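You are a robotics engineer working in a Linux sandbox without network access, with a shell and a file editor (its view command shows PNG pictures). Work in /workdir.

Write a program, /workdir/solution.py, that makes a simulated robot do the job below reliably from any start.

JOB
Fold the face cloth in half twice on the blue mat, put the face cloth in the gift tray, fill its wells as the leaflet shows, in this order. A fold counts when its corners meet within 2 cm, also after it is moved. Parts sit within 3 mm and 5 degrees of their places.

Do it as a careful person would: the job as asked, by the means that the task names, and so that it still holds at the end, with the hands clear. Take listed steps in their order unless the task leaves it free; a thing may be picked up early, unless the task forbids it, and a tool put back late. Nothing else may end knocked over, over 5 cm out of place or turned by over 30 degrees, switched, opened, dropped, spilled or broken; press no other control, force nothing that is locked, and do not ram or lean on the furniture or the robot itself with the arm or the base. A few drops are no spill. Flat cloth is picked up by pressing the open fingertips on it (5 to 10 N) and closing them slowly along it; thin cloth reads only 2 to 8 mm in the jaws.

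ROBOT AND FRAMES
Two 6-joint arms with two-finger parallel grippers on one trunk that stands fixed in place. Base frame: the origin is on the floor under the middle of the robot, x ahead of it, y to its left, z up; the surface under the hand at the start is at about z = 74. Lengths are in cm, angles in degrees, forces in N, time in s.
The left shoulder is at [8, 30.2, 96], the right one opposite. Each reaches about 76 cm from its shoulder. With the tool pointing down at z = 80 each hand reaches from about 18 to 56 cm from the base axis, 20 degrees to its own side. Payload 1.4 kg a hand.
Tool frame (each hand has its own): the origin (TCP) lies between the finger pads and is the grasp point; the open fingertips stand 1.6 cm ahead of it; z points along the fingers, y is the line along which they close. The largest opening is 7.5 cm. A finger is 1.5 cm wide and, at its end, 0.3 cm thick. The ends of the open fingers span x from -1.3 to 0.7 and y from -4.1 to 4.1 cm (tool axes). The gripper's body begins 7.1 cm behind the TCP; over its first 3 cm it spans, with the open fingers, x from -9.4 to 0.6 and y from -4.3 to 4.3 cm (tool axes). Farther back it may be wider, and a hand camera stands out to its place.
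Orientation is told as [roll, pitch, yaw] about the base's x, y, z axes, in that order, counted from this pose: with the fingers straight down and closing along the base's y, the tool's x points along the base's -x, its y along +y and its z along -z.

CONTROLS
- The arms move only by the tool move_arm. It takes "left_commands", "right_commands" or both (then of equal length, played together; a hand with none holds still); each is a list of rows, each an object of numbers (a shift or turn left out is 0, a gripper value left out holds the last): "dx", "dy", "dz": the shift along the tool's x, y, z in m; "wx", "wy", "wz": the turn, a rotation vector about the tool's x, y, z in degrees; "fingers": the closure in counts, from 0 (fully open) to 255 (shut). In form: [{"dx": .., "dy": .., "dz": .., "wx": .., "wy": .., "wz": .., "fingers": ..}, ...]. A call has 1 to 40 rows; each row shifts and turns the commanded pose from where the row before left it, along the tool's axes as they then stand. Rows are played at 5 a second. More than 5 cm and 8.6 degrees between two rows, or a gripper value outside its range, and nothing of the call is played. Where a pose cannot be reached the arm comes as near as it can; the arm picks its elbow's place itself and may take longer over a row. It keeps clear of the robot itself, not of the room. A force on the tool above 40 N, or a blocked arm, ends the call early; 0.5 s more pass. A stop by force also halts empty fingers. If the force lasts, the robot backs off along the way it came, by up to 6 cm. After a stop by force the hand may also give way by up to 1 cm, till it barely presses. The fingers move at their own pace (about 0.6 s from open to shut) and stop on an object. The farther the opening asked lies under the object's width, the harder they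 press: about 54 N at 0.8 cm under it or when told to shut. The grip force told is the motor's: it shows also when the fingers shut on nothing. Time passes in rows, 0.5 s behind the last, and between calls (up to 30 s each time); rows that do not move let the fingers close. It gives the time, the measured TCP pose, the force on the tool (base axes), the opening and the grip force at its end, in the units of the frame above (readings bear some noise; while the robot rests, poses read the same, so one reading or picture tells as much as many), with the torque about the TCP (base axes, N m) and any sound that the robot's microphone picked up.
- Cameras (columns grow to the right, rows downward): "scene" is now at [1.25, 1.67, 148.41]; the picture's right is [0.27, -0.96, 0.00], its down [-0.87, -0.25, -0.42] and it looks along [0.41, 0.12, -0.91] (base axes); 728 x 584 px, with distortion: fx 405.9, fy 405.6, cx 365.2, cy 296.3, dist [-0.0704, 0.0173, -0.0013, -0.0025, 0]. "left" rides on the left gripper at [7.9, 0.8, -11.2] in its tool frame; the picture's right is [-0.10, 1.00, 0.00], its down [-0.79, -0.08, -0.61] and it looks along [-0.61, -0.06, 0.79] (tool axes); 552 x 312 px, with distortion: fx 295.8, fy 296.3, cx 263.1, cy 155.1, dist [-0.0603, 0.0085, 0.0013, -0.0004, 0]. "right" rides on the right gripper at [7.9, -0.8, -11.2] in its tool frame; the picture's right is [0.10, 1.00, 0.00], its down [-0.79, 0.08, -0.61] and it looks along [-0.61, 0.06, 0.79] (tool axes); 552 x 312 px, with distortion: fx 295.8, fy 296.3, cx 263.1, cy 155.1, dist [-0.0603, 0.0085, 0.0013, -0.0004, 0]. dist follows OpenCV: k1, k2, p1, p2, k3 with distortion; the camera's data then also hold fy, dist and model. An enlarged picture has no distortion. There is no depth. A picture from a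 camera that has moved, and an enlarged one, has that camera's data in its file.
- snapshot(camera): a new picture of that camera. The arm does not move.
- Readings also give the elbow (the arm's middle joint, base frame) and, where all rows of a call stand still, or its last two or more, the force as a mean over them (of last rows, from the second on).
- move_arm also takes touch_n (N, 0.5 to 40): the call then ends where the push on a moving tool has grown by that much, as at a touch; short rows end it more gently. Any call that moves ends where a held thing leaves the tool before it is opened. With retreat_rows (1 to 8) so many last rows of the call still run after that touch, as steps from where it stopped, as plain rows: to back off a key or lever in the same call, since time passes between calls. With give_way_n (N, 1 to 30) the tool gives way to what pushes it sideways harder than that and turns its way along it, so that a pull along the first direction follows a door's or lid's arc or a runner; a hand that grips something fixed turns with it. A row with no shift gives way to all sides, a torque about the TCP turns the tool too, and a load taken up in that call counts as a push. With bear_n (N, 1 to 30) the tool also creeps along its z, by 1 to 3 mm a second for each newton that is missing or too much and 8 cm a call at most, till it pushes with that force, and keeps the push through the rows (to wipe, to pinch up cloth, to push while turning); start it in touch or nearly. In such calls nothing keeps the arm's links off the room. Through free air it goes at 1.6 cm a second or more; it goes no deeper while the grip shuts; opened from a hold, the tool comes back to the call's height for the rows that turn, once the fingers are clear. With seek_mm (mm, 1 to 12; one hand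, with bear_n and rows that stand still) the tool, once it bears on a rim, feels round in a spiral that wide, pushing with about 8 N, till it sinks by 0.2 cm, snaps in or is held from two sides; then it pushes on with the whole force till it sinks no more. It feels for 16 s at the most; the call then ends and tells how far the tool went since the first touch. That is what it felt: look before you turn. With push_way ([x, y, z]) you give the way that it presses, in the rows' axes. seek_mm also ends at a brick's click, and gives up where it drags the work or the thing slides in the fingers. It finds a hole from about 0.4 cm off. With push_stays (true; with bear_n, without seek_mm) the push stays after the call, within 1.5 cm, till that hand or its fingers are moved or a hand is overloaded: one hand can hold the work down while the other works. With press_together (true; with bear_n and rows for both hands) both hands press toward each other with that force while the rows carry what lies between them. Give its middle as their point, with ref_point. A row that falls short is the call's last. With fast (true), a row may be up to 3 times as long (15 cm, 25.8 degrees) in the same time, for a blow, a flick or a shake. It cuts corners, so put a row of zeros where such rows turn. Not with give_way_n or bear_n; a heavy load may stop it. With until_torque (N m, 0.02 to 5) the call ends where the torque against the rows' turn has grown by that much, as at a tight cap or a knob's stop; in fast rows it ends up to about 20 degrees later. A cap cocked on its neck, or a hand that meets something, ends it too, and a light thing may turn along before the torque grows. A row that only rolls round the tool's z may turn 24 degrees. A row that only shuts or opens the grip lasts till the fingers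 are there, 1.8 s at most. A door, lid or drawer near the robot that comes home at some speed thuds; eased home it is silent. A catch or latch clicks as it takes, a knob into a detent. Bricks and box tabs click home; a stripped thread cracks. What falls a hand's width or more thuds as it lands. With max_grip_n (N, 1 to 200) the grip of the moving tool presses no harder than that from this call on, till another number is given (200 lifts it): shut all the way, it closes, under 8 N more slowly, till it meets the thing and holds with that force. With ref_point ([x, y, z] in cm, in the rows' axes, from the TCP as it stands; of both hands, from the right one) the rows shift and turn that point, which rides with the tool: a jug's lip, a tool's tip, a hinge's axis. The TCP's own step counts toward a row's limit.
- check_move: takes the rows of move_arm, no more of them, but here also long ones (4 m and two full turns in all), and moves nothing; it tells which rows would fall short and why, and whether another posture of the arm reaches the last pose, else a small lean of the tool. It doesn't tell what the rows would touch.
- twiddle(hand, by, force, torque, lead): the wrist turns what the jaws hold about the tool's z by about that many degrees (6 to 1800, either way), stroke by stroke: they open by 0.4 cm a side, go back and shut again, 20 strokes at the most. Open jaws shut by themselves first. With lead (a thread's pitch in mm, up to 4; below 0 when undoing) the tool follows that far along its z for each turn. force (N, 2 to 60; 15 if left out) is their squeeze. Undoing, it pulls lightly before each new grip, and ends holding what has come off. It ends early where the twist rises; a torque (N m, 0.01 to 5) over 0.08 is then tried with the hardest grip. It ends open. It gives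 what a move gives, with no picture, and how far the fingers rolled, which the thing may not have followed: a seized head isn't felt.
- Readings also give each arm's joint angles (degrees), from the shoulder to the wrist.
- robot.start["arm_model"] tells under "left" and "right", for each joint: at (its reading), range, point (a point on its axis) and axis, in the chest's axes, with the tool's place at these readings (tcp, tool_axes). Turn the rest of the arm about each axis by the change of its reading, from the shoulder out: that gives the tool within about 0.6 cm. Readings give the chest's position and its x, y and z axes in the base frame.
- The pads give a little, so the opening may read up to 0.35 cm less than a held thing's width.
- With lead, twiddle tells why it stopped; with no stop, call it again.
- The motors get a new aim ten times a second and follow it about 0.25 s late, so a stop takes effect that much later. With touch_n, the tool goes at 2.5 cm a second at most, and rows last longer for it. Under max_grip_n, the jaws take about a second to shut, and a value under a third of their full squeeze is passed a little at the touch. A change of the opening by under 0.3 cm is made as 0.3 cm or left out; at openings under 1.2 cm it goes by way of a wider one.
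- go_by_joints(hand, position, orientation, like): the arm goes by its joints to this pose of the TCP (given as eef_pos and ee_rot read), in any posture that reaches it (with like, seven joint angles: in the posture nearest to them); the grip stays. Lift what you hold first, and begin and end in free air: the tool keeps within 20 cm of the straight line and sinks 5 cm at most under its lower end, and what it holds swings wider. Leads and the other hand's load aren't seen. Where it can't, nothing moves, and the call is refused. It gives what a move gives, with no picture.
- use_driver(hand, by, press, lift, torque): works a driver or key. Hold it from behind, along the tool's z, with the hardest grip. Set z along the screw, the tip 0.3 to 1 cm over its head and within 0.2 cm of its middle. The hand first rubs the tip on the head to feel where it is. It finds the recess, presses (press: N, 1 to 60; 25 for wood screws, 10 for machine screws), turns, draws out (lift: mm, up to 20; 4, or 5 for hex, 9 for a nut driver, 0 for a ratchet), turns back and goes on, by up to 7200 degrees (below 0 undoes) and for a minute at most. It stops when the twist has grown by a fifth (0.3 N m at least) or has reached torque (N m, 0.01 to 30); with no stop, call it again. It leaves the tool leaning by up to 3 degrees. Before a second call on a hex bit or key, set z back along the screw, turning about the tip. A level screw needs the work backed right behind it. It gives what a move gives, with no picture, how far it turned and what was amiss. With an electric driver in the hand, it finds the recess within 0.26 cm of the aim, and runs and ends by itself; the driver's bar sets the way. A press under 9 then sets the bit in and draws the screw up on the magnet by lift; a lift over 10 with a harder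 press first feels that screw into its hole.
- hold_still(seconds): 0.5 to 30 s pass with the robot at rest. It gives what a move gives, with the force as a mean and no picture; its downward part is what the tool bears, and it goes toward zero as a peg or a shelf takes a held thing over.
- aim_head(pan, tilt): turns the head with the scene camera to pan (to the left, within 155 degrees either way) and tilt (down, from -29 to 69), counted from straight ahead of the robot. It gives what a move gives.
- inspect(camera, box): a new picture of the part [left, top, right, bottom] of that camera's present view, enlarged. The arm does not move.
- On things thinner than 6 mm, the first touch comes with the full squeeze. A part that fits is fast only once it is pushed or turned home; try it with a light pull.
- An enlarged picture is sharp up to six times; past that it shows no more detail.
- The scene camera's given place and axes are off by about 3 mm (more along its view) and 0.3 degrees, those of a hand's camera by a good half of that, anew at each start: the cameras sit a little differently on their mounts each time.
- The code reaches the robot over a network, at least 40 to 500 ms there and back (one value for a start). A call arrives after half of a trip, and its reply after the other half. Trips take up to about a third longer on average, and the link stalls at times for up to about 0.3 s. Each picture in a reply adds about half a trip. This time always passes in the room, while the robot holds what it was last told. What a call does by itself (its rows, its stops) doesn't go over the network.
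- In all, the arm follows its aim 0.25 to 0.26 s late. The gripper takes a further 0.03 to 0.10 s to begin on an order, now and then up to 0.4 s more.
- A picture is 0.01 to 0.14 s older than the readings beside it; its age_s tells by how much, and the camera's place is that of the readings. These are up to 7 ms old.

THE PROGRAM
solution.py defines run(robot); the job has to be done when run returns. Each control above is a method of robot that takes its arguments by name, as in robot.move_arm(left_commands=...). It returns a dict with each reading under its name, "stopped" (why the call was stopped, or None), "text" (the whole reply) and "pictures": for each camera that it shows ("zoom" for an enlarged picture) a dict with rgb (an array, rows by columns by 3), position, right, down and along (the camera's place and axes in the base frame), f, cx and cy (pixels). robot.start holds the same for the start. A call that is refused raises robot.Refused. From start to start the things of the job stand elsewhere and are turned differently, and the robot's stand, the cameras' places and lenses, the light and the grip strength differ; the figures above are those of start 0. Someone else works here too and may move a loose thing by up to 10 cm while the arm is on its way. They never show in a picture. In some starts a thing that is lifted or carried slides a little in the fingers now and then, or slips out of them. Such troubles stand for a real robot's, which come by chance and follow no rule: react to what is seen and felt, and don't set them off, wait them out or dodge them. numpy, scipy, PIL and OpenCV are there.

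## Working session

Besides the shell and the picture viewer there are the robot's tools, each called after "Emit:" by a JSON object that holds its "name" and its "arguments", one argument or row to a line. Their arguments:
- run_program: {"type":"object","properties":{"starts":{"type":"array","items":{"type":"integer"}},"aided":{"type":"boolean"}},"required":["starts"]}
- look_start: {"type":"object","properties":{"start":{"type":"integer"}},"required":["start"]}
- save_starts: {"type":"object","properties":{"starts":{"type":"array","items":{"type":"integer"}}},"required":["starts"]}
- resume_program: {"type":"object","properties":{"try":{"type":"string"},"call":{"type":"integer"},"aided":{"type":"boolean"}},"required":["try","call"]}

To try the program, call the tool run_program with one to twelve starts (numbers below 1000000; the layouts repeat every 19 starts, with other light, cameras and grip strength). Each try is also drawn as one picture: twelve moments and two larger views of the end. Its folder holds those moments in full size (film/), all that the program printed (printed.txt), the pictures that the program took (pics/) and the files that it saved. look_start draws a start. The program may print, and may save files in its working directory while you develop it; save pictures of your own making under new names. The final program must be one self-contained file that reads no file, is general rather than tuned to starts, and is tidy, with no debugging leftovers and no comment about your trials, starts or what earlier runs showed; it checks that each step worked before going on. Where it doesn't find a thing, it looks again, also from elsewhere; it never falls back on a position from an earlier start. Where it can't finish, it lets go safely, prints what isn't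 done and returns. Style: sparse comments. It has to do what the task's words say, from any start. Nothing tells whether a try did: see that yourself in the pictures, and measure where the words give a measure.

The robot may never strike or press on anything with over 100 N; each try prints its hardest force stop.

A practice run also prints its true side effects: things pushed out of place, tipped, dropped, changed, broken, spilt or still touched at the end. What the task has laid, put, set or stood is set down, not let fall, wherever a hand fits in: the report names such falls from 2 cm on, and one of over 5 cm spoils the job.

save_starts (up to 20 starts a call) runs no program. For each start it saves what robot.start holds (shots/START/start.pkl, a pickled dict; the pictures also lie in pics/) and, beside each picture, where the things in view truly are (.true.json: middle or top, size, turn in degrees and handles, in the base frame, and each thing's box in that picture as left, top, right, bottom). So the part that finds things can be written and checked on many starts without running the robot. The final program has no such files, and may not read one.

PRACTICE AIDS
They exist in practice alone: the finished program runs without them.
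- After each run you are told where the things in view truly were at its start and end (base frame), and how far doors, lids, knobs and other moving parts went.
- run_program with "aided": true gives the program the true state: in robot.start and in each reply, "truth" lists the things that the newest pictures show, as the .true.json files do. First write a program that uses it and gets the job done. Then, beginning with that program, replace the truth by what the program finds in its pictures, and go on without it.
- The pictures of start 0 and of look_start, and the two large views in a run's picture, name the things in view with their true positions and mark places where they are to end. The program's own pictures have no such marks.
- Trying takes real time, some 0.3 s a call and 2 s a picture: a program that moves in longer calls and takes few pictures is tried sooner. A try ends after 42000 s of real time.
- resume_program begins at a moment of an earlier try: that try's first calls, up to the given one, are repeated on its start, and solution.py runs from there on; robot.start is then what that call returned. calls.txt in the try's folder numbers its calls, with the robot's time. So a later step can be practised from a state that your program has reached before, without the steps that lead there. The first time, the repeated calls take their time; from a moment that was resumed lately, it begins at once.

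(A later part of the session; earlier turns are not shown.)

```bash
cd /workdir && cat src/f_goods.py src/e_colour.py
```

```text
COARSE, FINE = (0.35, 0.3), (0.2, 0.15, 0.12, 0.1, 0.08, 0.06, 0.06, 0.05)


class Good:
    """A thing to be packed: its edges and the colours of its skin, about its middle, with z up."""

    def __init__(self, name, size, handle, cue, rests):
        self.name, self.size, self.handle, self.cue = name, np.array(size, float), handle, cue
        self.round = size[0] == size[1]
        self.rests = [from_rotvec(r) for r in rests]
        self.edges, self.skin = [], []

    def rim(self, radius, z, below, above):
        """A ring between two faces, each given by the slope of its normal."""
        for a in np.linspace(0, 360, int(14 * radius), endpoint=False):
            normals = [way(a) * np.cos(np.radians(s)) + UP * np.sin(np.radians(s)) for s in (below, above)]
            self.edges.append((way(a) * radius + UP * z, way(a + 90), *normals, np.zeros(3)))

    def barrel(self, radius, low, high, colours):
        for a in range(0, 360, 15):
            for z in np.linspace(low, high, int((high - low) / 0.6) + 2)[1:-1]:
                self.edges.append((way(a) * radius + UP * z, UP, way(a - 7.5), way(a + 7.5), np.ones(3)))
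                if a % 30 == 0:
                    self.skin.append((way(a) * radius + UP * z, way(a), colours))

    def disc(self, radius, z, colours):
        for p in np.vstack([circle(0.8 * radius, n=12), circle(0.4 * radius, n=6)]):
            self.skin.append((at(p, z), UP * np.sign(z), colours))

    def line(self, a, b, one, other):
        a, b = np.array(a, float), np.array(b, float)
        n = int(dist(a, b) / 0.5)
        self.edges += [(a + (b - a) * (i + 0.5) / n, unit(b - a), one, other, np.zeros(3)) for i in range(n)]

    def block(self, half, lift, colours):
        axes, half = np.eye(3), np.array(half, float)
        for i in range(3):
            u, v, w = (axes[(i + k) % 3] for k in range(3))
            for s in (-1, 1):
                for t in (-1, 1):
                    mid = (s * v + t * w) * half + UP * lift
                    self.line(mid - u * (half - 0.2), mid + u * (half - 0.2), s * v, t * w)
                for a in np.linspace(-1, 1, int(half @ v / 0.45) + 1):
                    for b in np.linspace(-1, 1, int(half @ w / 0.45) + 1):
                        p = s * u * half + (a * v + b * w) * (half - 0.4) + UP * lift
                        self.skin.append((p, s * u, colours(p, s * u)))

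    def done(self):
        self.points, self.tangents, self.one, self.other, smooth = np.array(self.edges, np.float32).swapaxes(0, 1)
        self.smooth = smooth[:, 0] > 0
        self.spots, self.normals = (np.array([s[k] for s in self.skin], np.float32) for k in (0, 1))
        self.paints = {c: np.array([s[2] == c for s in self.skin]) for c in {s[2] for s in self.skin} if c}
        self.hull = np.vstack([self.points[~self.smooth], self.spots])
        self.corners = self.hull[np.unique((self.hull @ grid(*[(-1, -0.4, 0, 0.4, 1)] * 3).T).argmax(0))]
        return self

    def extent(self, direction):
        """Its size along one of its own axes, or across a round one."""
        return self.size[np.argmax(np.abs(direction))]

    def levelled(self, R):
        """The nearest axes with which it lies still on a level top."""
        up = R[:, np.argmax(abs(R[2]))]
        if self.round:
            up = R[:, 2] if abs(R[2, 2]) > 0.7 else unit(UP - R[:, 2] * R[2, 2])
        up = up * np.sign(up[2])
        return turn(np.cross(up, UP), np.degrees(np.arccos(min(up[2], 1)))) @ R


def make_goods():
    """The goods, in the leaflet's order."""
    upright, on_side, over = (0, 0, 0), (90, 0, 0), (180, 0, 0)
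    tin = Good('tin', (4.6, 4.6, 2.8), 0.85, 'white cream', (upright, on_side, over))
    tin.rim(2.21, 1.37, 0, 90), tin.rim(2.18, -1.37, -90, 0)
    tin.barrel(2.21, -1.4, 1.4, ''), tin.disc(2.1, 1.4, 'white cream'), tin.disc(2.1, -1.4, '')

    fizzer = Good('fizzer', (3.8, 3.8, 3.2), 0.65, 'cyan', (upright, on_side))
    fizzer.rim(1.83, 1.11, 0, 80), fizzer.rim(1.84, -1.54, -90, 0)
    fizzer.barrel(1.85, -1.6, 1.2, 'cyan'), fizzer.disc(1.6, 1.45, 'cyan white'), fizzer.disc(1.7, -1.6, 'cyan white')

    bottle = Good('bottle', (3.2, 3.2, 7.6), 0.0, 'amber', (upright, on_side))
    bottle.rim(1.56, -3.75, -90, 0), bottle.rim(1.56, 1.12, 0, 25), bottle.rim(0.96, 3.77, 0, 90), bottle.rim(0.96, 2.28, 0, 0)
    bottle.barrel(1.57, -3.8, 1.2, 'amber cream'), bottle.barrel(0.94, 2.3, 3.8, 'black')
    bottle.disc(0.95, 3.8, 'black'), bottle.disc(1.5, -3.8, 'amber')
    bottle.skin += [(way(a) * 1.45 + UP * z, way(a) + 0.4 * UP, 'amber') for a in range(0, 360, 20) for z in (0.8, 1.3)]

    soap = Good('soap', (6.4, 2.4, 4.6), 0.8, 'purple', (upright, on_side, (0, 90, 0)))
    soap.block((3.14, 1.14, 2.22), 0, lambda p, n: 'cream white' if abs(p[0]) < 1.7 else 'purple')
    for x in (-1.77, 1.77):
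        for s in (-1, 1):
            soap.line((x, s * 1.2, -2.2), (x, s * 1.2, 2.2), [0, s, 0], [0, s, 0])
            soap.line((x, -1.1, s * 2.3), (x, 1.1, s * 2.3), s * UP, s * UP)

    brush = Good('brush', (7.2, 2.6, 3.5), 0.3, 'bristles', (upright, on_side, over))
    brush.block((3.5, 1.25, 1.06), -0.58, lambda p, n: '' if n[2] > 0 else 'brown wood')
    brush.skin += [((0.745 * i, 0.72 * j, 1.75), UP, 'tips') for i in range(-4, 5) for j in (-1, 0, 1)]
    brush.skin += [((0.75 * i, 0.6 * j, 1.2), unit([0, j, 0.3]), 'bristles') for i in range(-4, 5) for j in (-1, 1)]
    return [g.done() for g in (tin, fizzer, bottle, brush, soap)]


class Sight:
    """A picture made ready for matching the goods; nothing shows below the floor."""

    def __init__(self, view, mat, near, hidden=None, floor=0.0, sharpest=22.0):
        scale = view.f[0] / dist(view.pos, near)
        self.view = view.scaled(min(1.0, sharpest / scale))
        self.scale = min(scale, sharpest)
        self.open = np.ones((self.view.h, self.view.w), np.float32)
        if hidden is not None:
            self.open -= cv2.resize(hidden, (self.view.w, self.view.h), interpolation=cv2.INTER_NEAREST)
        self.open[[0, -1]] = self.open[:, [0, -1]] = 0
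        self.floor = floor
        self.maps = colour_shares(self.view, mat)
        light = cv2.GaussianBlur(np.log(self.view.rgb.astype(np.float32) + 25), (0, 0), 0.9)
        gy, gx = np.gradient(light, axis=(0, 1))
        power = (gx * gx + gy * gy).sum(-1) + 0.035 ** 2
        self.maps['slant'] = np.dstack([(gx * gx - gy * gy).sum(-1) / power, 2 * (gx * gy).sum(-1) / power])
        grey = light.mean(-1)
        spots = self.soften(grey, 0.1) - self.soften(grey, 0.35)
        self.maps['tips'] = np.clip(spots / 0.12, -0.5, 1) * np.minimum(1, self.get('white cream', 0) + 0.3)
        self.maps['bristles'] = np.clip(self.soften(np.minimum(abs(spots), 0.15), 0.4) / 0.1, 0, 1) ** 2

    def soften(self, image, blur):
        return cv2.GaussianBlur(image, (0, 0), max(0.3, blur * self.scale))

    def get(self, names, blur):
        if (names, blur) not in self.maps:
            image = sum(self.maps[n] for n in names.split())
            if names == 'tips':
                image = ndi.maximum_filter(image, 1 + 2 * int(2.2 * blur * self.scale))
            image = self.soften(image, blur)
            self.maps[names, blur] = image * np.hypot(1, 0.75 * blur * self.scale) if names == 'slant' else np.minimum(image, 1)
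        return self.maps[names, blur]

    def match(self, good, places, axes, blur):
        """How well the edges and the colours agree, for each of these poses."""
        axes, places = np.asarray(axes, np.float32), np.asarray(places, np.float32)[:, None]
        eye = (self.view.pos.astype(np.float32) - places) @ axes
        back = axes.swapaxes(1, 2)
        a, b = (((eye - good.points) * n).sum(-1) > 0 for n in (good.one, good.other))
        points, spots = good.points @ back + places, good.spots @ back + places
        px = self.view.project(points)
        t = self.view.project(points + 0.1 * good.tangents @ back) - px
        weight = np.where(good.smooth, a ^ b, a | b) * sample(self.open, px) * (points[..., 2] > self.floor)
        slant = sample(self.get('slant', blur), px)
        agree = -(slant[..., 0] * (t[..., 0] ** 2 - t[..., 1] ** 2) + slant[..., 1] * 2 * t[..., 0] * t[..., 1])
        agree = np.tanh(1.5 * agree / ((t * t).sum(-1) + 0.1))
        edges = (agree * weight).sum(1) / (weight.sum(1) + 3)
        px = self.view.project(spots)
        facing = np.clip(((eye - good.spots) * good.normals).sum(-1) / np.linalg.norm(eye, axis=-1), 0, 0.5)
        facing, total, count = facing * sample(self.open, px) * (spots[..., 2] > self.floor), 0, 0
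        for paint, which in good.paints.items():
            seen = facing[:, which].sum(1) + 1.5
            total += (sample(self.get(paint, blur / 2), px[:, which]) * facing[:, which]).sum(1) / seen
            count += 1 - 1.5 / seen
        return edges, (total + 0.05) / (count + 0.2)

    def score(self, good, places, axes, blur):
        edges, colours = self.match(good, places, axes, blur)
        return edges + 0.6 * colours


def climb(score, x, spread, blurs, count=160):
    """Finds the best x nearby: random trials, drawn ever closer round the best ones."""
    dice, x, spread = np.random.default_rng(0), np.array(x, float), np.array(spread, float)
    shape = np.diag(spread ** 2)
    for blur in blurs:
        trials = np.vstack([x, dice.multivariate_normal(x, shape, count)])
        best = trials[np.argsort(-score(trials, blur))[:count // 8]]
        weights = np.linspace(1, 0.2, len(best))
        shape = 0.3 * shape + 0.7 * np.cov((best - x).T, aweights=weights) + 0.25 * np.outer(best[0] - x, best[0] - x)
        x = np.average(best, 0, weights)
    return x, float(score(x[None], blurs[-1])[0])


class Found:
    """A good as it was seen."""

    def __init__(self, good, p, R, score=0.0):
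        self.good, self.p, self.R, self.score = good, p, R, score

    def solid(self):
        return self.good.hull @ self.R.T + self.p


def seated(good, tray):
    return Found(good, tray.well(good.name) + UP * good.size[2] / 2, turn(UP, tray.pose[2] + 90))


def free_fit(sight, found, axes, spread, blurs):
    """The pose nearby that fits best, shifted along and turned about these axes by about that spread."""
    def poses(x):
        x = x * spread
        return found.p + x[:, :3] @ axes.T, from_rotvec(x[:, 3:] @ axes.T) @ found.R

    def score(x, blur):
        return sight.score(found.good, *poses(x), blur) - 0.01 * (np.sqrt(1 + dot(x, x)) - 1)
    x, value = climb(score, np.zeros(6), np.ones(6), blurs)
    return Found(found.good, *(a[0] for a in poses(x[None])), value)


class Ground:
    """How high above the mat the things are on which a good may lie."""
    CELL, LOW = 0.1, np.array([0.0, -70.0])

    def __init__(self, board, tray, cloth_packed):
        compartment = tray.HEIGHT + 0.4 if cloth_packed else tray.FLOOR
        parts = [(board, board.OUTLINE, board.HEIGHT), (tray, tray.OUTLINE, tray.HEIGHT), (tray, tray.INLAY, tray.FOAM),
                 (tray, rectangle((9.5, 9.5), tray.COMPARTMENT[:2]), compartment)]
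        self.exact = np.zeros((1700, 900), np.float32)
        for thing, outline, height in parts + [(tray, well, tray.FLOOR) for well in tray.WELLS.values()]:
            cv2.fillConvexPoly(self.exact, self.cells(thing.world(at(outline, 0))), height)
        self.least, self.most = cv2.erode(self.exact, np.ones((7, 7))), cv2.dilate(self.exact, np.ones((7, 7)))

    def cells(self, points):
        return np.round((points[..., :2] - self.LOW) / self.CELL).clip(0, [899, 1699]).astype(np.int32)

    def under(self, points, heights):
        cells = self.cells(points)
        return heights[cells[..., 1], cells[..., 0]]

    def rest(self, good, rest, x):
        """Poses from rows of (x, y, yaw, two tilts), let down on the ground, and how unlikely each is."""
        places, axes, tilt = at(x[:, :2], MAT_Z), from_rotvec(x[:, 2:3] * UP) @ rest, at(x[:, 3:], 0)
        low = self.under(places, self.least)
        uneven = self.under(good.hull @ axes.swapaxes(1, 2) + places[:, None], self.most).max(1) > low
        axes = from_rotvec(tilt * uneven[:, None]) @ axes
        hull = good.hull @ axes.swapaxes(1, 2)
        heights = self.under(hull + places[:, None], self.exact)
        on_low = low - hull[..., 2].min(1)
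        on_high = np.where(heights > low[:, None], heights - hull[..., 2], 0).max(1)
        gap = np.minimum(abs(on_low - on_high), np.linalg.norm(tilt, axis=1) / 10 + (on_high > on_low))
        gap *= uneven & (self.under(places, self.most) == low)
        places[:, 2] += np.maximum(on_low, on_high)
        return places, axes, 0.08 * gap + (1e-3 if good.round else 3e-3) * np.linalg.norm(tilt, axis=1)


def settle_fit(sight, good, rest, x, ground, spread, blurs):
    def score(x, blur):
        places, axes, odd = ground.rest(good, rest, x)
        return sight.score(good, places, axes, blur) - odd - 0.06 * (rest[2, 2] < 0.9)
    x, value = climb(score, x, spread, blurs)
    places, axes, _ = ground.rest(good, rest, x[None])
    return Found(good, places[0], axes[0], value)


def refit(sight, found, ground, spread, blurs):
    rest = found.good.levelled(found.R)
    return settle_fit(sight, found.good, rest, np.r_[found.p[:2], 0, to_rotvec(found.R @ rest.T)[:2]], ground, spread, blurs)


def seek_good(sight, good, ground, area):
    """The likeliest pose of a good within that outline."""
    cue = sight.get(good.cue, 0.9) - 0.7 * sight.get(good.cue, 3.0)
    rows, cols = np.nonzero((cue == ndi.maximum_filter(cue, int(3 * sight.scale))) & (cue > 0.03) & (sight.open > 0))
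    peaks = sight.view.on_level(np.c_[cols, rows], MAT_Z + 2.8)[np.argsort(-cue[rows, cols])]
    seeds, steps = [], np.arange(-1.8, 1.9, 0.6)
    for peak in peaks[outside_by(area, peaks) < 0][:5]:
        for k, rest in enumerate(good.rests):
            upright = abs(rest[2, 2]) > 0.9
            yaws = [0] if good.round and upright else np.arange(0, 180 if good.name == 'soap' or upright else 360, 15)
            x = grid(peak[0] + steps, peak[1] + steps, yaws, [0], [0])
            value = sight.score(good, *ground.rest(good, rest, x)[:2], 0.3)
            seeds.append((value.max(), k, x[value.argmax()]))
    seeds.sort(key=lambda seed: -seed[0])
    seeds = [seed for seed in seeds if seed[1] == 0][:2] + [seed for seed in seeds if seed[1] > 0][:3]
    found = [settle_fit(sight, good, good.rests[k], x, ground, (0.4, 0.4, 7, 10, 10), (0.25, 0.2, 0.15, 0.12, 0.08, 0.08))
             for _, k, x in seeds]
    return max(found, key=lambda one: one.score, default=None)


# Colours as log ratios to the mat's, with the range of their shading and the tolerance of their hue.
PALETTE = {
    'mat': ((0.0, 0.0, 0.0), (-0.7, 0.15), 0.06),
    'cream': ((0.74, 0.5, 0.24), (-0.75, 0.1), 0.06),
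    'white': ((0.85, 0.66, 0.47), (-0.2, 0.3), 0.05),
    'wood': ((0.66, 0.3, -0.1), (-0.3, 0.15), 0.07),
    'brown': ((0.3, -0.12, -0.6), (-0.8, 0.2), 0.08),
    'amber': ((0.3, -0.7, -1.7), (-0.6, 0.3), 0.25),
    'cyan': ((0.2, 0.5, 0.5), (-0.9, 0.25), 0.09),
    'purple': ((0.55, 0.1, 0.35), (-1.0, 0.2), 0.1),
    'black': ((-0.5, -0.66, -0.8), (-1.0, 0.3), 0.1),
}
COLOURS = list(PALETTE)


def mat_colour(view, area):
    """The colour of the bluest large part of that area of the picture."""
    px = cv2.blur(view.rgb, (5, 5))[area > 0].astype(float)
    blue = np.log((px[:, 2] + 10) / (px[:, 0] + 10))
    lo, hi = np.percentile(blue, (70, 92))
    return np.median(px[(blue >= lo) & (blue <= hi)], 0)


def exposed_like(view, mat):
    """The mat's colour at this picture's exposure."""
    px = cv2.blur(view.rgb, (5, 5))[::3, ::3].reshape(-1, 3).astype(float) + 1
    gain = px[:, 0] / mat[0]
    off = np.abs(np.log(px / np.minimum(gain[:, None] * mat + 1, 256))).max(1)
    same = (off < 0.07) & (px[:, 0] < 240) & (px[:, 0] > 30)
    return mat * np.percentile(gain[same], 60) if same.mean() > 0.02 else mat * 125 / mat[0]


def colour_shares(view, mat):
    """For each pixel, how likely each colour of the palette is."""
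    levels = np.log(np.arange(48) * 255 / 47 + 8).astype(np.float32)
    table = np.stack(np.meshgrid(levels, levels, levels, indexing='ij'), -1).reshape(-1, 3)
    mat, likely = exposed_like(view, mat), []
    for ratio, (dark, light), tolerance in PALETTE.values():
        cost = np.inf
        for shade in np.linspace(dark, light, 7):
            d = table - np.log(np.minimum(mat * np.exp(np.add(ratio, shade)), 255) + 8).astype(np.float32)
            level = d.mean(1)
            cost = np.minimum(cost, (((d - level[:, None]) ** 2).sum(1)) / tolerance ** 2 + (level / 0.15) ** 2)
        likely.append((1 + cost / 4) ** -3)
    likely = np.stack(likely, -1)
    likely /= 0.5 * (likely.max(1) + likely.sum(1))[:, None] + 0.004
    index = np.round(cv2.GaussianBlur(view.rgb, (0, 0), 0.8) * (47 / 255)).astype(int) @ [48 * 48, 48, 1]
    return dict(zip(COLOURS, np.moveaxis(likely[index], -1, 0).copy()))
```

```bash
cd /workdir && cat src/a_geom.py src/c_motion.py src/h_room.py
```

```text
import copy
from contextlib import suppress
from itertools import product

import cv2
import numpy as np
from scipy import ndimage as ndi
from scipy.optimize import least_squares
from scipy.spatial.transform import Rotation

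UP = np.array([0.0, 0.0, 1.0])
DOWN_POSE = np.diag([-1.0, 1.0, -1.0])


def unit(v):
    v = np.asarray(v, float)
    return v / np.maximum(np.linalg.norm(v, axis=-1, keepdims=True), 1e-9)


def dist(a, b):
    return np.linalg.norm(np.subtract(a, b), axis=-1)


def dot(a, b):
    return (a * b).sum(-1)


def wrap(angle, period=360.0):
    return (angle + period / 2) % period - period / 2


def heading(v):
    return np.degrees(np.arctan2(v[..., 1], v[..., 0]))


def way(angle):
    a = np.radians(angle)
    return np.stack([np.cos(a), np.sin(a), 0 * a], -1)


def at(xy, z):
    xy = np.asarray(xy, float)
    return np.stack(np.broadcast_arrays(xy[..., 0], xy[..., 1], z), -1)


def grid(*ranges):
    """All combinations of these values, one a row."""
    return np.stack(np.meshgrid(*ranges, indexing='ij'), -1).reshape(-1, len(ranges)).astype(float)


def apply(R, v):
    return (R @ np.asarray(v, float)[..., None])[..., 0]


def turn(axis, angle):
    return from_rotvec(unit(axis) * np.asarray(angle, float)[..., None])


def from_rotvec(v):
    v = np.radians(v)
    if v.ndim == 1:
        return cv2.Rodrigues(v)[0]
    return Rotation.from_rotvec(v.reshape(-1, 3)).as_matrix().reshape(v.shape + (3,))


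def tilt_of(R):
    return np.degrees(np.arccos(np.clip(R[..., 2, 2], -1, 1)))


def to_rotvec(R):
    return np.degrees(Rotation.from_matrix(R).as_rotvec())


def from_rpy(rpy):
    return Rotation.from_euler('xyz', rpy, degrees=True).as_matrix() @ DOWN_POSE


def to_rpy(R):
    return Rotation.from_matrix(R @ DOWN_POSE).as_euler('xyz', degrees=True)


class View:
    """A picture with its camera."""

    def __init__(self, pic):
        self.rgb = pic['rgb']
        self.pos = np.array(pic['position'], float)
        u, _, vt = np.linalg.svd(np.array([pic['right'], pic['down'], pic['along']], float).T)
        self.R = u @ vt
        self.f = np.array([pic['f'], pic.get('fy', pic['f'])], float)
        self.c = np.array([pic['cx'], pic['cy']], float)
        self.dist = np.array(pic.get('dist', np.zeros(5)), float)
        self.h, self.w = self.rgb.shape[:2]

    def _distort(self, x, y):
        k1, k2, p1, p2, k3 = self.dist
        r2 = np.minimum(x * x + y * y, 2.0)
        k = 1 + r2 * (k1 + r2 * (k2 + r2 * k3))
        return (x * k + 2 * p1 * x * y + p2 * (r2 + 2 * x * x),
                y * k + p1 * (r2 + 2 * y * y) + 2 * p2 * x * y)

    def project(self, points):
        q = (np.asarray(points, float) - self.pos) @ self.R
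        z = np.maximum(q[..., 2], 1e-3)
        x, y = q[..., 0] / z, q[..., 1] / z
        return np.stack(self._distort(x, y) if self.dist.any() else (x, y), -1) * self.f + self.c

    def holds(self, points, margin=0):
        px = self.project(points)
        ahead = (np.asarray(points, float) - self.pos) @ self.R[:, 2] > 2
        return ahead & (px >= margin).all(-1) & (px < [self.w - margin, self.h - margin]).all(-1)

    def shifted(self, x):
        """The same picture, with the camera turned by x[:3] and shifted by x[3:]."""
        view = copy.copy(self)
        view.R, view.pos = from_rotvec(x[:3]) @ self.R, self.pos + x[3:]
        return view

    def scaled(self, factor):
        view = copy.copy(self)
        view.w, view.h = round(self.w * factor), round(self.h * factor)
        view.rgb = cv2.resize(self.rgb, (view.w, view.h), interpolation=cv2.INTER_AREA)
        ratio = np.array([view.w / self.w, view.h / self.h])
        view.f, view.c = self.f * ratio, (self.c + 0.5) * ratio - 0.5
        return view

    def rays(self, px):
        n = (np.asarray(px, float) - self.c) / self.f
        p = n.copy()
        for _ in range(6 if self.dist.any() else 0):
            p += n - np.stack(self._distort(p[..., 0], p[..., 1]), -1)
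        return np.concatenate([p, np.ones_like(p[..., :1])], -1) @ self.R.T

    def on_level(self, px, z):
        d = self.rays(px)
        return self.pos + d * ((z - self.pos[2]) / np.minimum(d[..., 2], -1e-3))[..., None]


class Mishap(Exception):
    """A step did not work."""


def persist(step, back_off, done, most):
    """Repeats a step until the work is done, and backs off after each mishap."""
    mishap = None
    for _ in range(most):
        try:
            if mishap:
                print('Trying again, as %s.' % mishap)
                back_off()
            mishap = None
            step()
        except Mishap as raised:
            mishap = raised
        if done():
            return
    raise mishap or Mishap('the tries ran out')


class Hand:
    """One arm. Its joints read with constant errors, which are learnt from its camera's pictures of the tray."""
    # Joint offsets, turn and shift of the arm's base, turn and shift of the camera's mount.
    FAULT_SPREAD = np.array([0.6, 0.6, 0.7, 2.5, 2.5, 3.0] + [0.3] * 3 + [0.5] * 3 + [0.2] * 6)
    PLAY = np.array([0.25] * 3 + [0.1] * 3)

    def __init__(self, name, start):
        self.name, self.side = name, 1 if name == 'left' else -1
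        self.kin = Kinematics(start['arm_model'][name], np.array(start['chest position'], float))
        self.fault, self.looks, self.load = np.zeros(18), [], None
        self.read(start)
        self.resync()
        self.width = self.opening

    def forget(self):
        self.fault, self.looks = np.zeros(18), []
        self.p, self.R = self.reading
        self.resync()

    def read(self, reply):
        self.reading = np.array(reply[self.name + '_eef_pos'], float), from_rpy(reply[self.name + '_ee_rot'])
        self.opening, self.grip = float(reply[self.name + '_opening']), float(reply[self.name + '_gripper_force'])
        self.p, self.R = self.true(*self.reading, self.fault)

    def resync(self):
        self.order, self.aim = self.reading, (self.p, self.R)

    def true(self, p, R, fault):
        """Where the tool truly is when it is read at this pose."""
        _, points, axes = self.kin.chain(p, R)
        spins = [axis * offset for axis, offset in zip(axes, fault)]
        for point, spin in zip(points[::-1] + [at((40, 0), MAT_Z)], spins[::-1] + [fault[6:9]]):
            Q = from_rotvec(spin)
            p, R = point + apply(Q, p - point), Q @ R
        return p + fault[9:12], R

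    def told(self, p, R, rounds=4):
        """The pose to ask for, to get the tool truly to this one."""
        q, Q = p, R
        for _ in range(rounds):
            a, A = self.true(q, Q, self.fault)
            q, Q = q + p - a, R @ A.swapaxes(-1, -2) @ Q
        return q, Q

    def margin(self, p, R):
        return self.kin.margin(*self.told(p, R, 1))

    def camera(self, mount, reading, fault):
        p, R = self.true(*reading, fault)
        return p + R @ (mount[0] + fault[15:]), R @ from_rotvec(fault[12:15]) @ mount[1]

    def learn(self, view, covariance):
        """Takes in a picture whose camera has been put in its true place."""
        def misses(fault):
            found = [fault / self.FAULT_SPREAD]
            for view, weight in self.looks:
                p, R = self.camera(view.mount, view.reading, fault)
                found.append(weight @ np.r_[to_rotvec(R @ view.R.T), p - view.pos])
            return np.concatenate(found)
        self.looks.append((view, np.linalg.cholesky(np.linalg.inv(covariance + np.diag(self.PLAY ** 2))).T))
        self.fault = least_squares(misses, self.fault, loss='soft_l1', f_scale=2, diff_step=1e-4, max_nfev=8).x
        self.p, self.R = self.true(*self.reading, self.fault)
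        self.aim = self.true(*self.order, self.fault)

    def rows_to(self, order, count, width):
        (start, axes), rows = self.order, []
        whole = to_rotvec(axes.T @ order[1])
        for share in np.arange(1, count + 1) / count:
            p, R = self.order
            q, Q = self.kin.within_reach(start + (order[0] - start) * share, axes @ from_rotvec(whole * share))
            shift, spin = R.T @ (q - p), to_rotvec(R.T @ Q)
            shift, spin = (v * min(1, most / (np.linalg.norm(v) + 1e-9)) for v, most in ((shift, 4.95), (spin, 8.5)))
            rows.append(dict(zip(('dx', 'dy', 'dz', 'wx', 'wy', 'wz'), np.r_[(shift / 100).round(5), spin.round(2)].tolist())))
            if width != self.width:
                rows[-1]['fingers'] = counts(self.width + (width - self.width) * share)
            self.order = p + R @ shift, R @ from_rotvec(spin)
        self.width = width
        return rows


def counts(width):
    return int(round(255 * (1 - np.clip(width, 0, 7.5) / 7.5)))


class Body:
    """The robot's calls, in true poses."""

    def __init__(self, robot):
        self.robot = robot
        self.hands = self.left, self.right = Hand('left', robot.start), Hand('right', robot.start)

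    def note(self, reply):
        for hand in self.hands:
            if hand.name + '_eef_pos' in reply:
                hand.read(reply)
        return reply

    def play(self, rows, may_stop=False, **options):
        for first in range(0, max(map(len, rows.values())), 40):
            commands = {hand.name + '_commands': some[first:first + 40] for hand, some in rows.items()}
            try:
                reply = self.note(self.robot.move_arm(**commands, **options))
            except self.robot.Refused as refusal:
                reply = {'stopped': 'a move was refused: %s' % refusal}
            stop = reply['stopped'] or next((key for key in reply if 'out of reach' in key), None)
            if stop or 'bear_n' in options:
                for hand in rows:
                    hand.resync()
            if stop and not may_stop:
                raise Mishap(stop)
            if stop:
                return stop

    def move(self, paths, step=4.3, spin=7.5, **options):
        """Straight lines through {hand: [(place, axes), ...]}, the hands in step; a third entry is the opening."""
        rows = {hand: [] for hand in paths}
        for goals in zip(*paths.values()):
            orders = [hand.told(np.asarray(goal[0], float), goal[1]) for hand, goal in zip(paths, goals)]
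            count = max(max(dist(p, hand.order[0]) / step, np.linalg.norm(to_rotvec(hand.order[1].T @ R)) / spin)
                        for hand, (p, R) in zip(paths, orders))
            for hand, goal, order in zip(paths, goals, orders):
                rows[hand] += hand.rows_to(order, max(1, int(np.ceil(count))), goal[2] if len(goal) > 2 else hand.width)
                hand.aim = np.asarray(goal[0], float), goal[1]
        return self.play(rows, **options)

    def go(self, hand, p, R=None, **options):
        return self.move({hand: [(p, hand.aim[1] if R is None else R)]}, **options)

    def stay(self, hand, count, **options):
        return self.play({hand: [{'dx': 0.0}] * count}, **options)

    def hold_still(self, seconds):
        self.note(self.robot.hold_still(seconds=seconds))

    def jaws(self, hands, width, **options):
        for hand in hands:
            hand.width = width
        return self.play({hand: [{'fingers': counts(width)}] for hand in hands}, **options)

    def settle(self, hands, within=0.12, rounds=3):
        """Makes up for what the soft joints leave the tools short of their aims."""
        aims = {hand: [hand.aim] for hand in hands}
        for _ in range(rounds):
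            if all(dist(hand.p, hand.aim[0]) < within for hand in hands):
                break
            for hand in hands:
                hand.resync()
            self.move(aims)

    def snap(self, hand=None):
        camera = hand.name if hand else 'scene'
        view = View(self.note(self.robot.snapshot(camera=camera))['pictures'][camera])
        if hand:
            p, R = view.reading = hand.reading
            view.mount = R.T @ (view.pos - p), R.T @ view.R
            view.pos, view.R = hand.camera(view.mount, view.reading, hand.fault)
        return view

    def zoom(self, view, points, pad=6):
        px = view.project(np.reshape(points, (-1, 3)))
        lo = np.clip(px.min(0) - pad, 0, [view.w - 20, view.h - 20])
        hi = np.clip(px.max(0) + pad, lo + 19, [view.w - 1, view.h - 1])
        box = [int(lo[0]), int(lo[1]), int(hi[0]), int(hi[1])]
        return View(self.note(self.robot.inspect(camera='scene', box=box))['pictures']['zoom'])


FINGERTIP = np.array([-0.1, 0.0, 1.6])
STAND = at(rectangle((20, 42), (-3.5, 0)), 89.5)
CAMERA = np.array([7.9, 0.0, -11.2])
# Along a finger: z, the least and the greatest x, and the thickness.
FINGER = np.array([[-7.2, -9.0, 0.7, 2.6], [-4.3, -7.0, 0.7, 2.6], [-1.2, -2.6, 0.5, 0.8], [1.65, -0.6, 0.35, 0.35]])


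def finger_solids(opening):
    """The two fingers and the gripper's body in tool axes, each as the corners of a convex solid."""
    finger = np.vstack([grid((low, high), (opening / 2, opening / 2 + thick), [z]) for z, low, high, thick in FINGER])
    return [finger, finger * [1, -1, 1], grid((-9.4, 0.8), (-4.4, 4.4), (-6.3, -8.0))]


def finger_points(opening):
    levels = np.array([1.65, 0.8, 0, -1.2, -2.3, -3.3, -4.3, -5.7, -7.2])
    slices = zip(levels, *(np.interp(levels, FINGER[:, 0], FINGER[:, k]) for k in (1, 2, 3)))
    finger = np.vstack([grid(np.linspace(low, high, 2 + int((high - low) / 1.6)), (opening / 2, opening / 2 + thick), [z])
                        for z, low, high, thick in slices])
    return np.vstack([finger, finger * [1, -1, 1]])


def hand_balls():
    """The rest of the hand as rows of x, y, z and radius."""
    body = grid(np.linspace(-8.2, -0.6, 5), np.linspace(-3.1, 3.1, 4), [-8.3], [1.6])
    return np.vstack([body, [[-4.4, 0, -12.5, 5.0], [-4.4, 0, -16.6, 4.5], [4.0, 0, -12.5, 2.0], [8.0, 0, -11.8, 2.4]]])


def outline_round(points):
    flat = np.asarray(points, np.float32)[:, :2].copy()
    return cv2.approxPolyDP(cv2.convexHull(flat), 0.08, True)[:, 0].astype(float)


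class Room:
    """What stands on and round the table, as upright prisms."""
    BALLS = hand_balls()

    def __init__(self):
        self.prisms = {}
        self.put('stand', [STAND])

    def put(self, name, solids):
        self.prisms[name] = [(outline_round(solid), solid[:, 2].max()) for solid in solids]

    def gap(self, points, radii=0.0, but=(), far=4.0):
        """How far, up to far, each set of points or balls is from the nearest thing."""
        gaps, radii = np.full(points.shape[:-1], far), np.broadcast_to(radii, points.shape[:-1])
        for name, prisms in self.prisms.items():
            for outline, top in prisms if name not in but else ():
                reach = (radii + far)[..., None]
                near = ((points < at(outline.max(0), top) + reach) & (points > at(outline.min(0), 0) - reach)).all(-1)
                apart = np.maximum(outside_by(outline, points[near]), points[near][:, 2] - top) - radii[near]
                gaps[near] = np.minimum(gaps[near], apart)
        return gaps.min(-1)

    def clearance(self, hand, p, R, opening, but=(), load=None):
        """The gap between the arm, with the tool at each of these poses, and the things."""
        def placed(points):
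            return points @ R.swapaxes(-1, -2) + p[..., None, :]
        _, _, elbow, knuckle, _, _ = hand.kin.chain(p, R)[1]
        arm = np.stack([knuckle, 0.75 * knuckle + 0.25 * elbow, 0.5 * (knuckle + elbow)], -2)
        balls = np.concatenate([placed(self.BALLS[:, :3]), arm], -2)
        radii = np.r_[self.BALLS[:, 3], 5.0, 4.5, 4.5]
        fingers = finger_points(opening)
        gaps = [self.gap(balls, radii, but) - 0.4, self.gap(placed(fingers), 0.0, but),
                (balls[..., 2] - radii).min(-1) - MAT_Z - 0.4, placed(fingers[fingers[:, 2] < -3])[..., 2].min(-1) - MAT_Z]
        return np.min(gaps + ([] if load is None else [self.gap(placed(load), 0.0, but), placed(load)[..., 2].min(-1) - MAT_Z]), 0)

    def ease(self, hand, p, R, opening, but=(), load=None):
        """The lesser of that gap and the room left in the joints, at six degrees to the cm."""
        ease = np.atleast_1d(hand.margin(p, R) / 6)
        p, R, fit = p.reshape(-1, 3), R.reshape(-1, 3, 3), ease.reshape(-1)
        reached = np.nonzero(fit > 0)[0]
        for some in np.array_split(reached, 1 + len(reached) // 500) if len(reached) else ():
            fit[some] = np.minimum(fit[some], self.clearance(hand, p[some], R[some], opening, but, load))
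        return fit.reshape(ease.shape)
```

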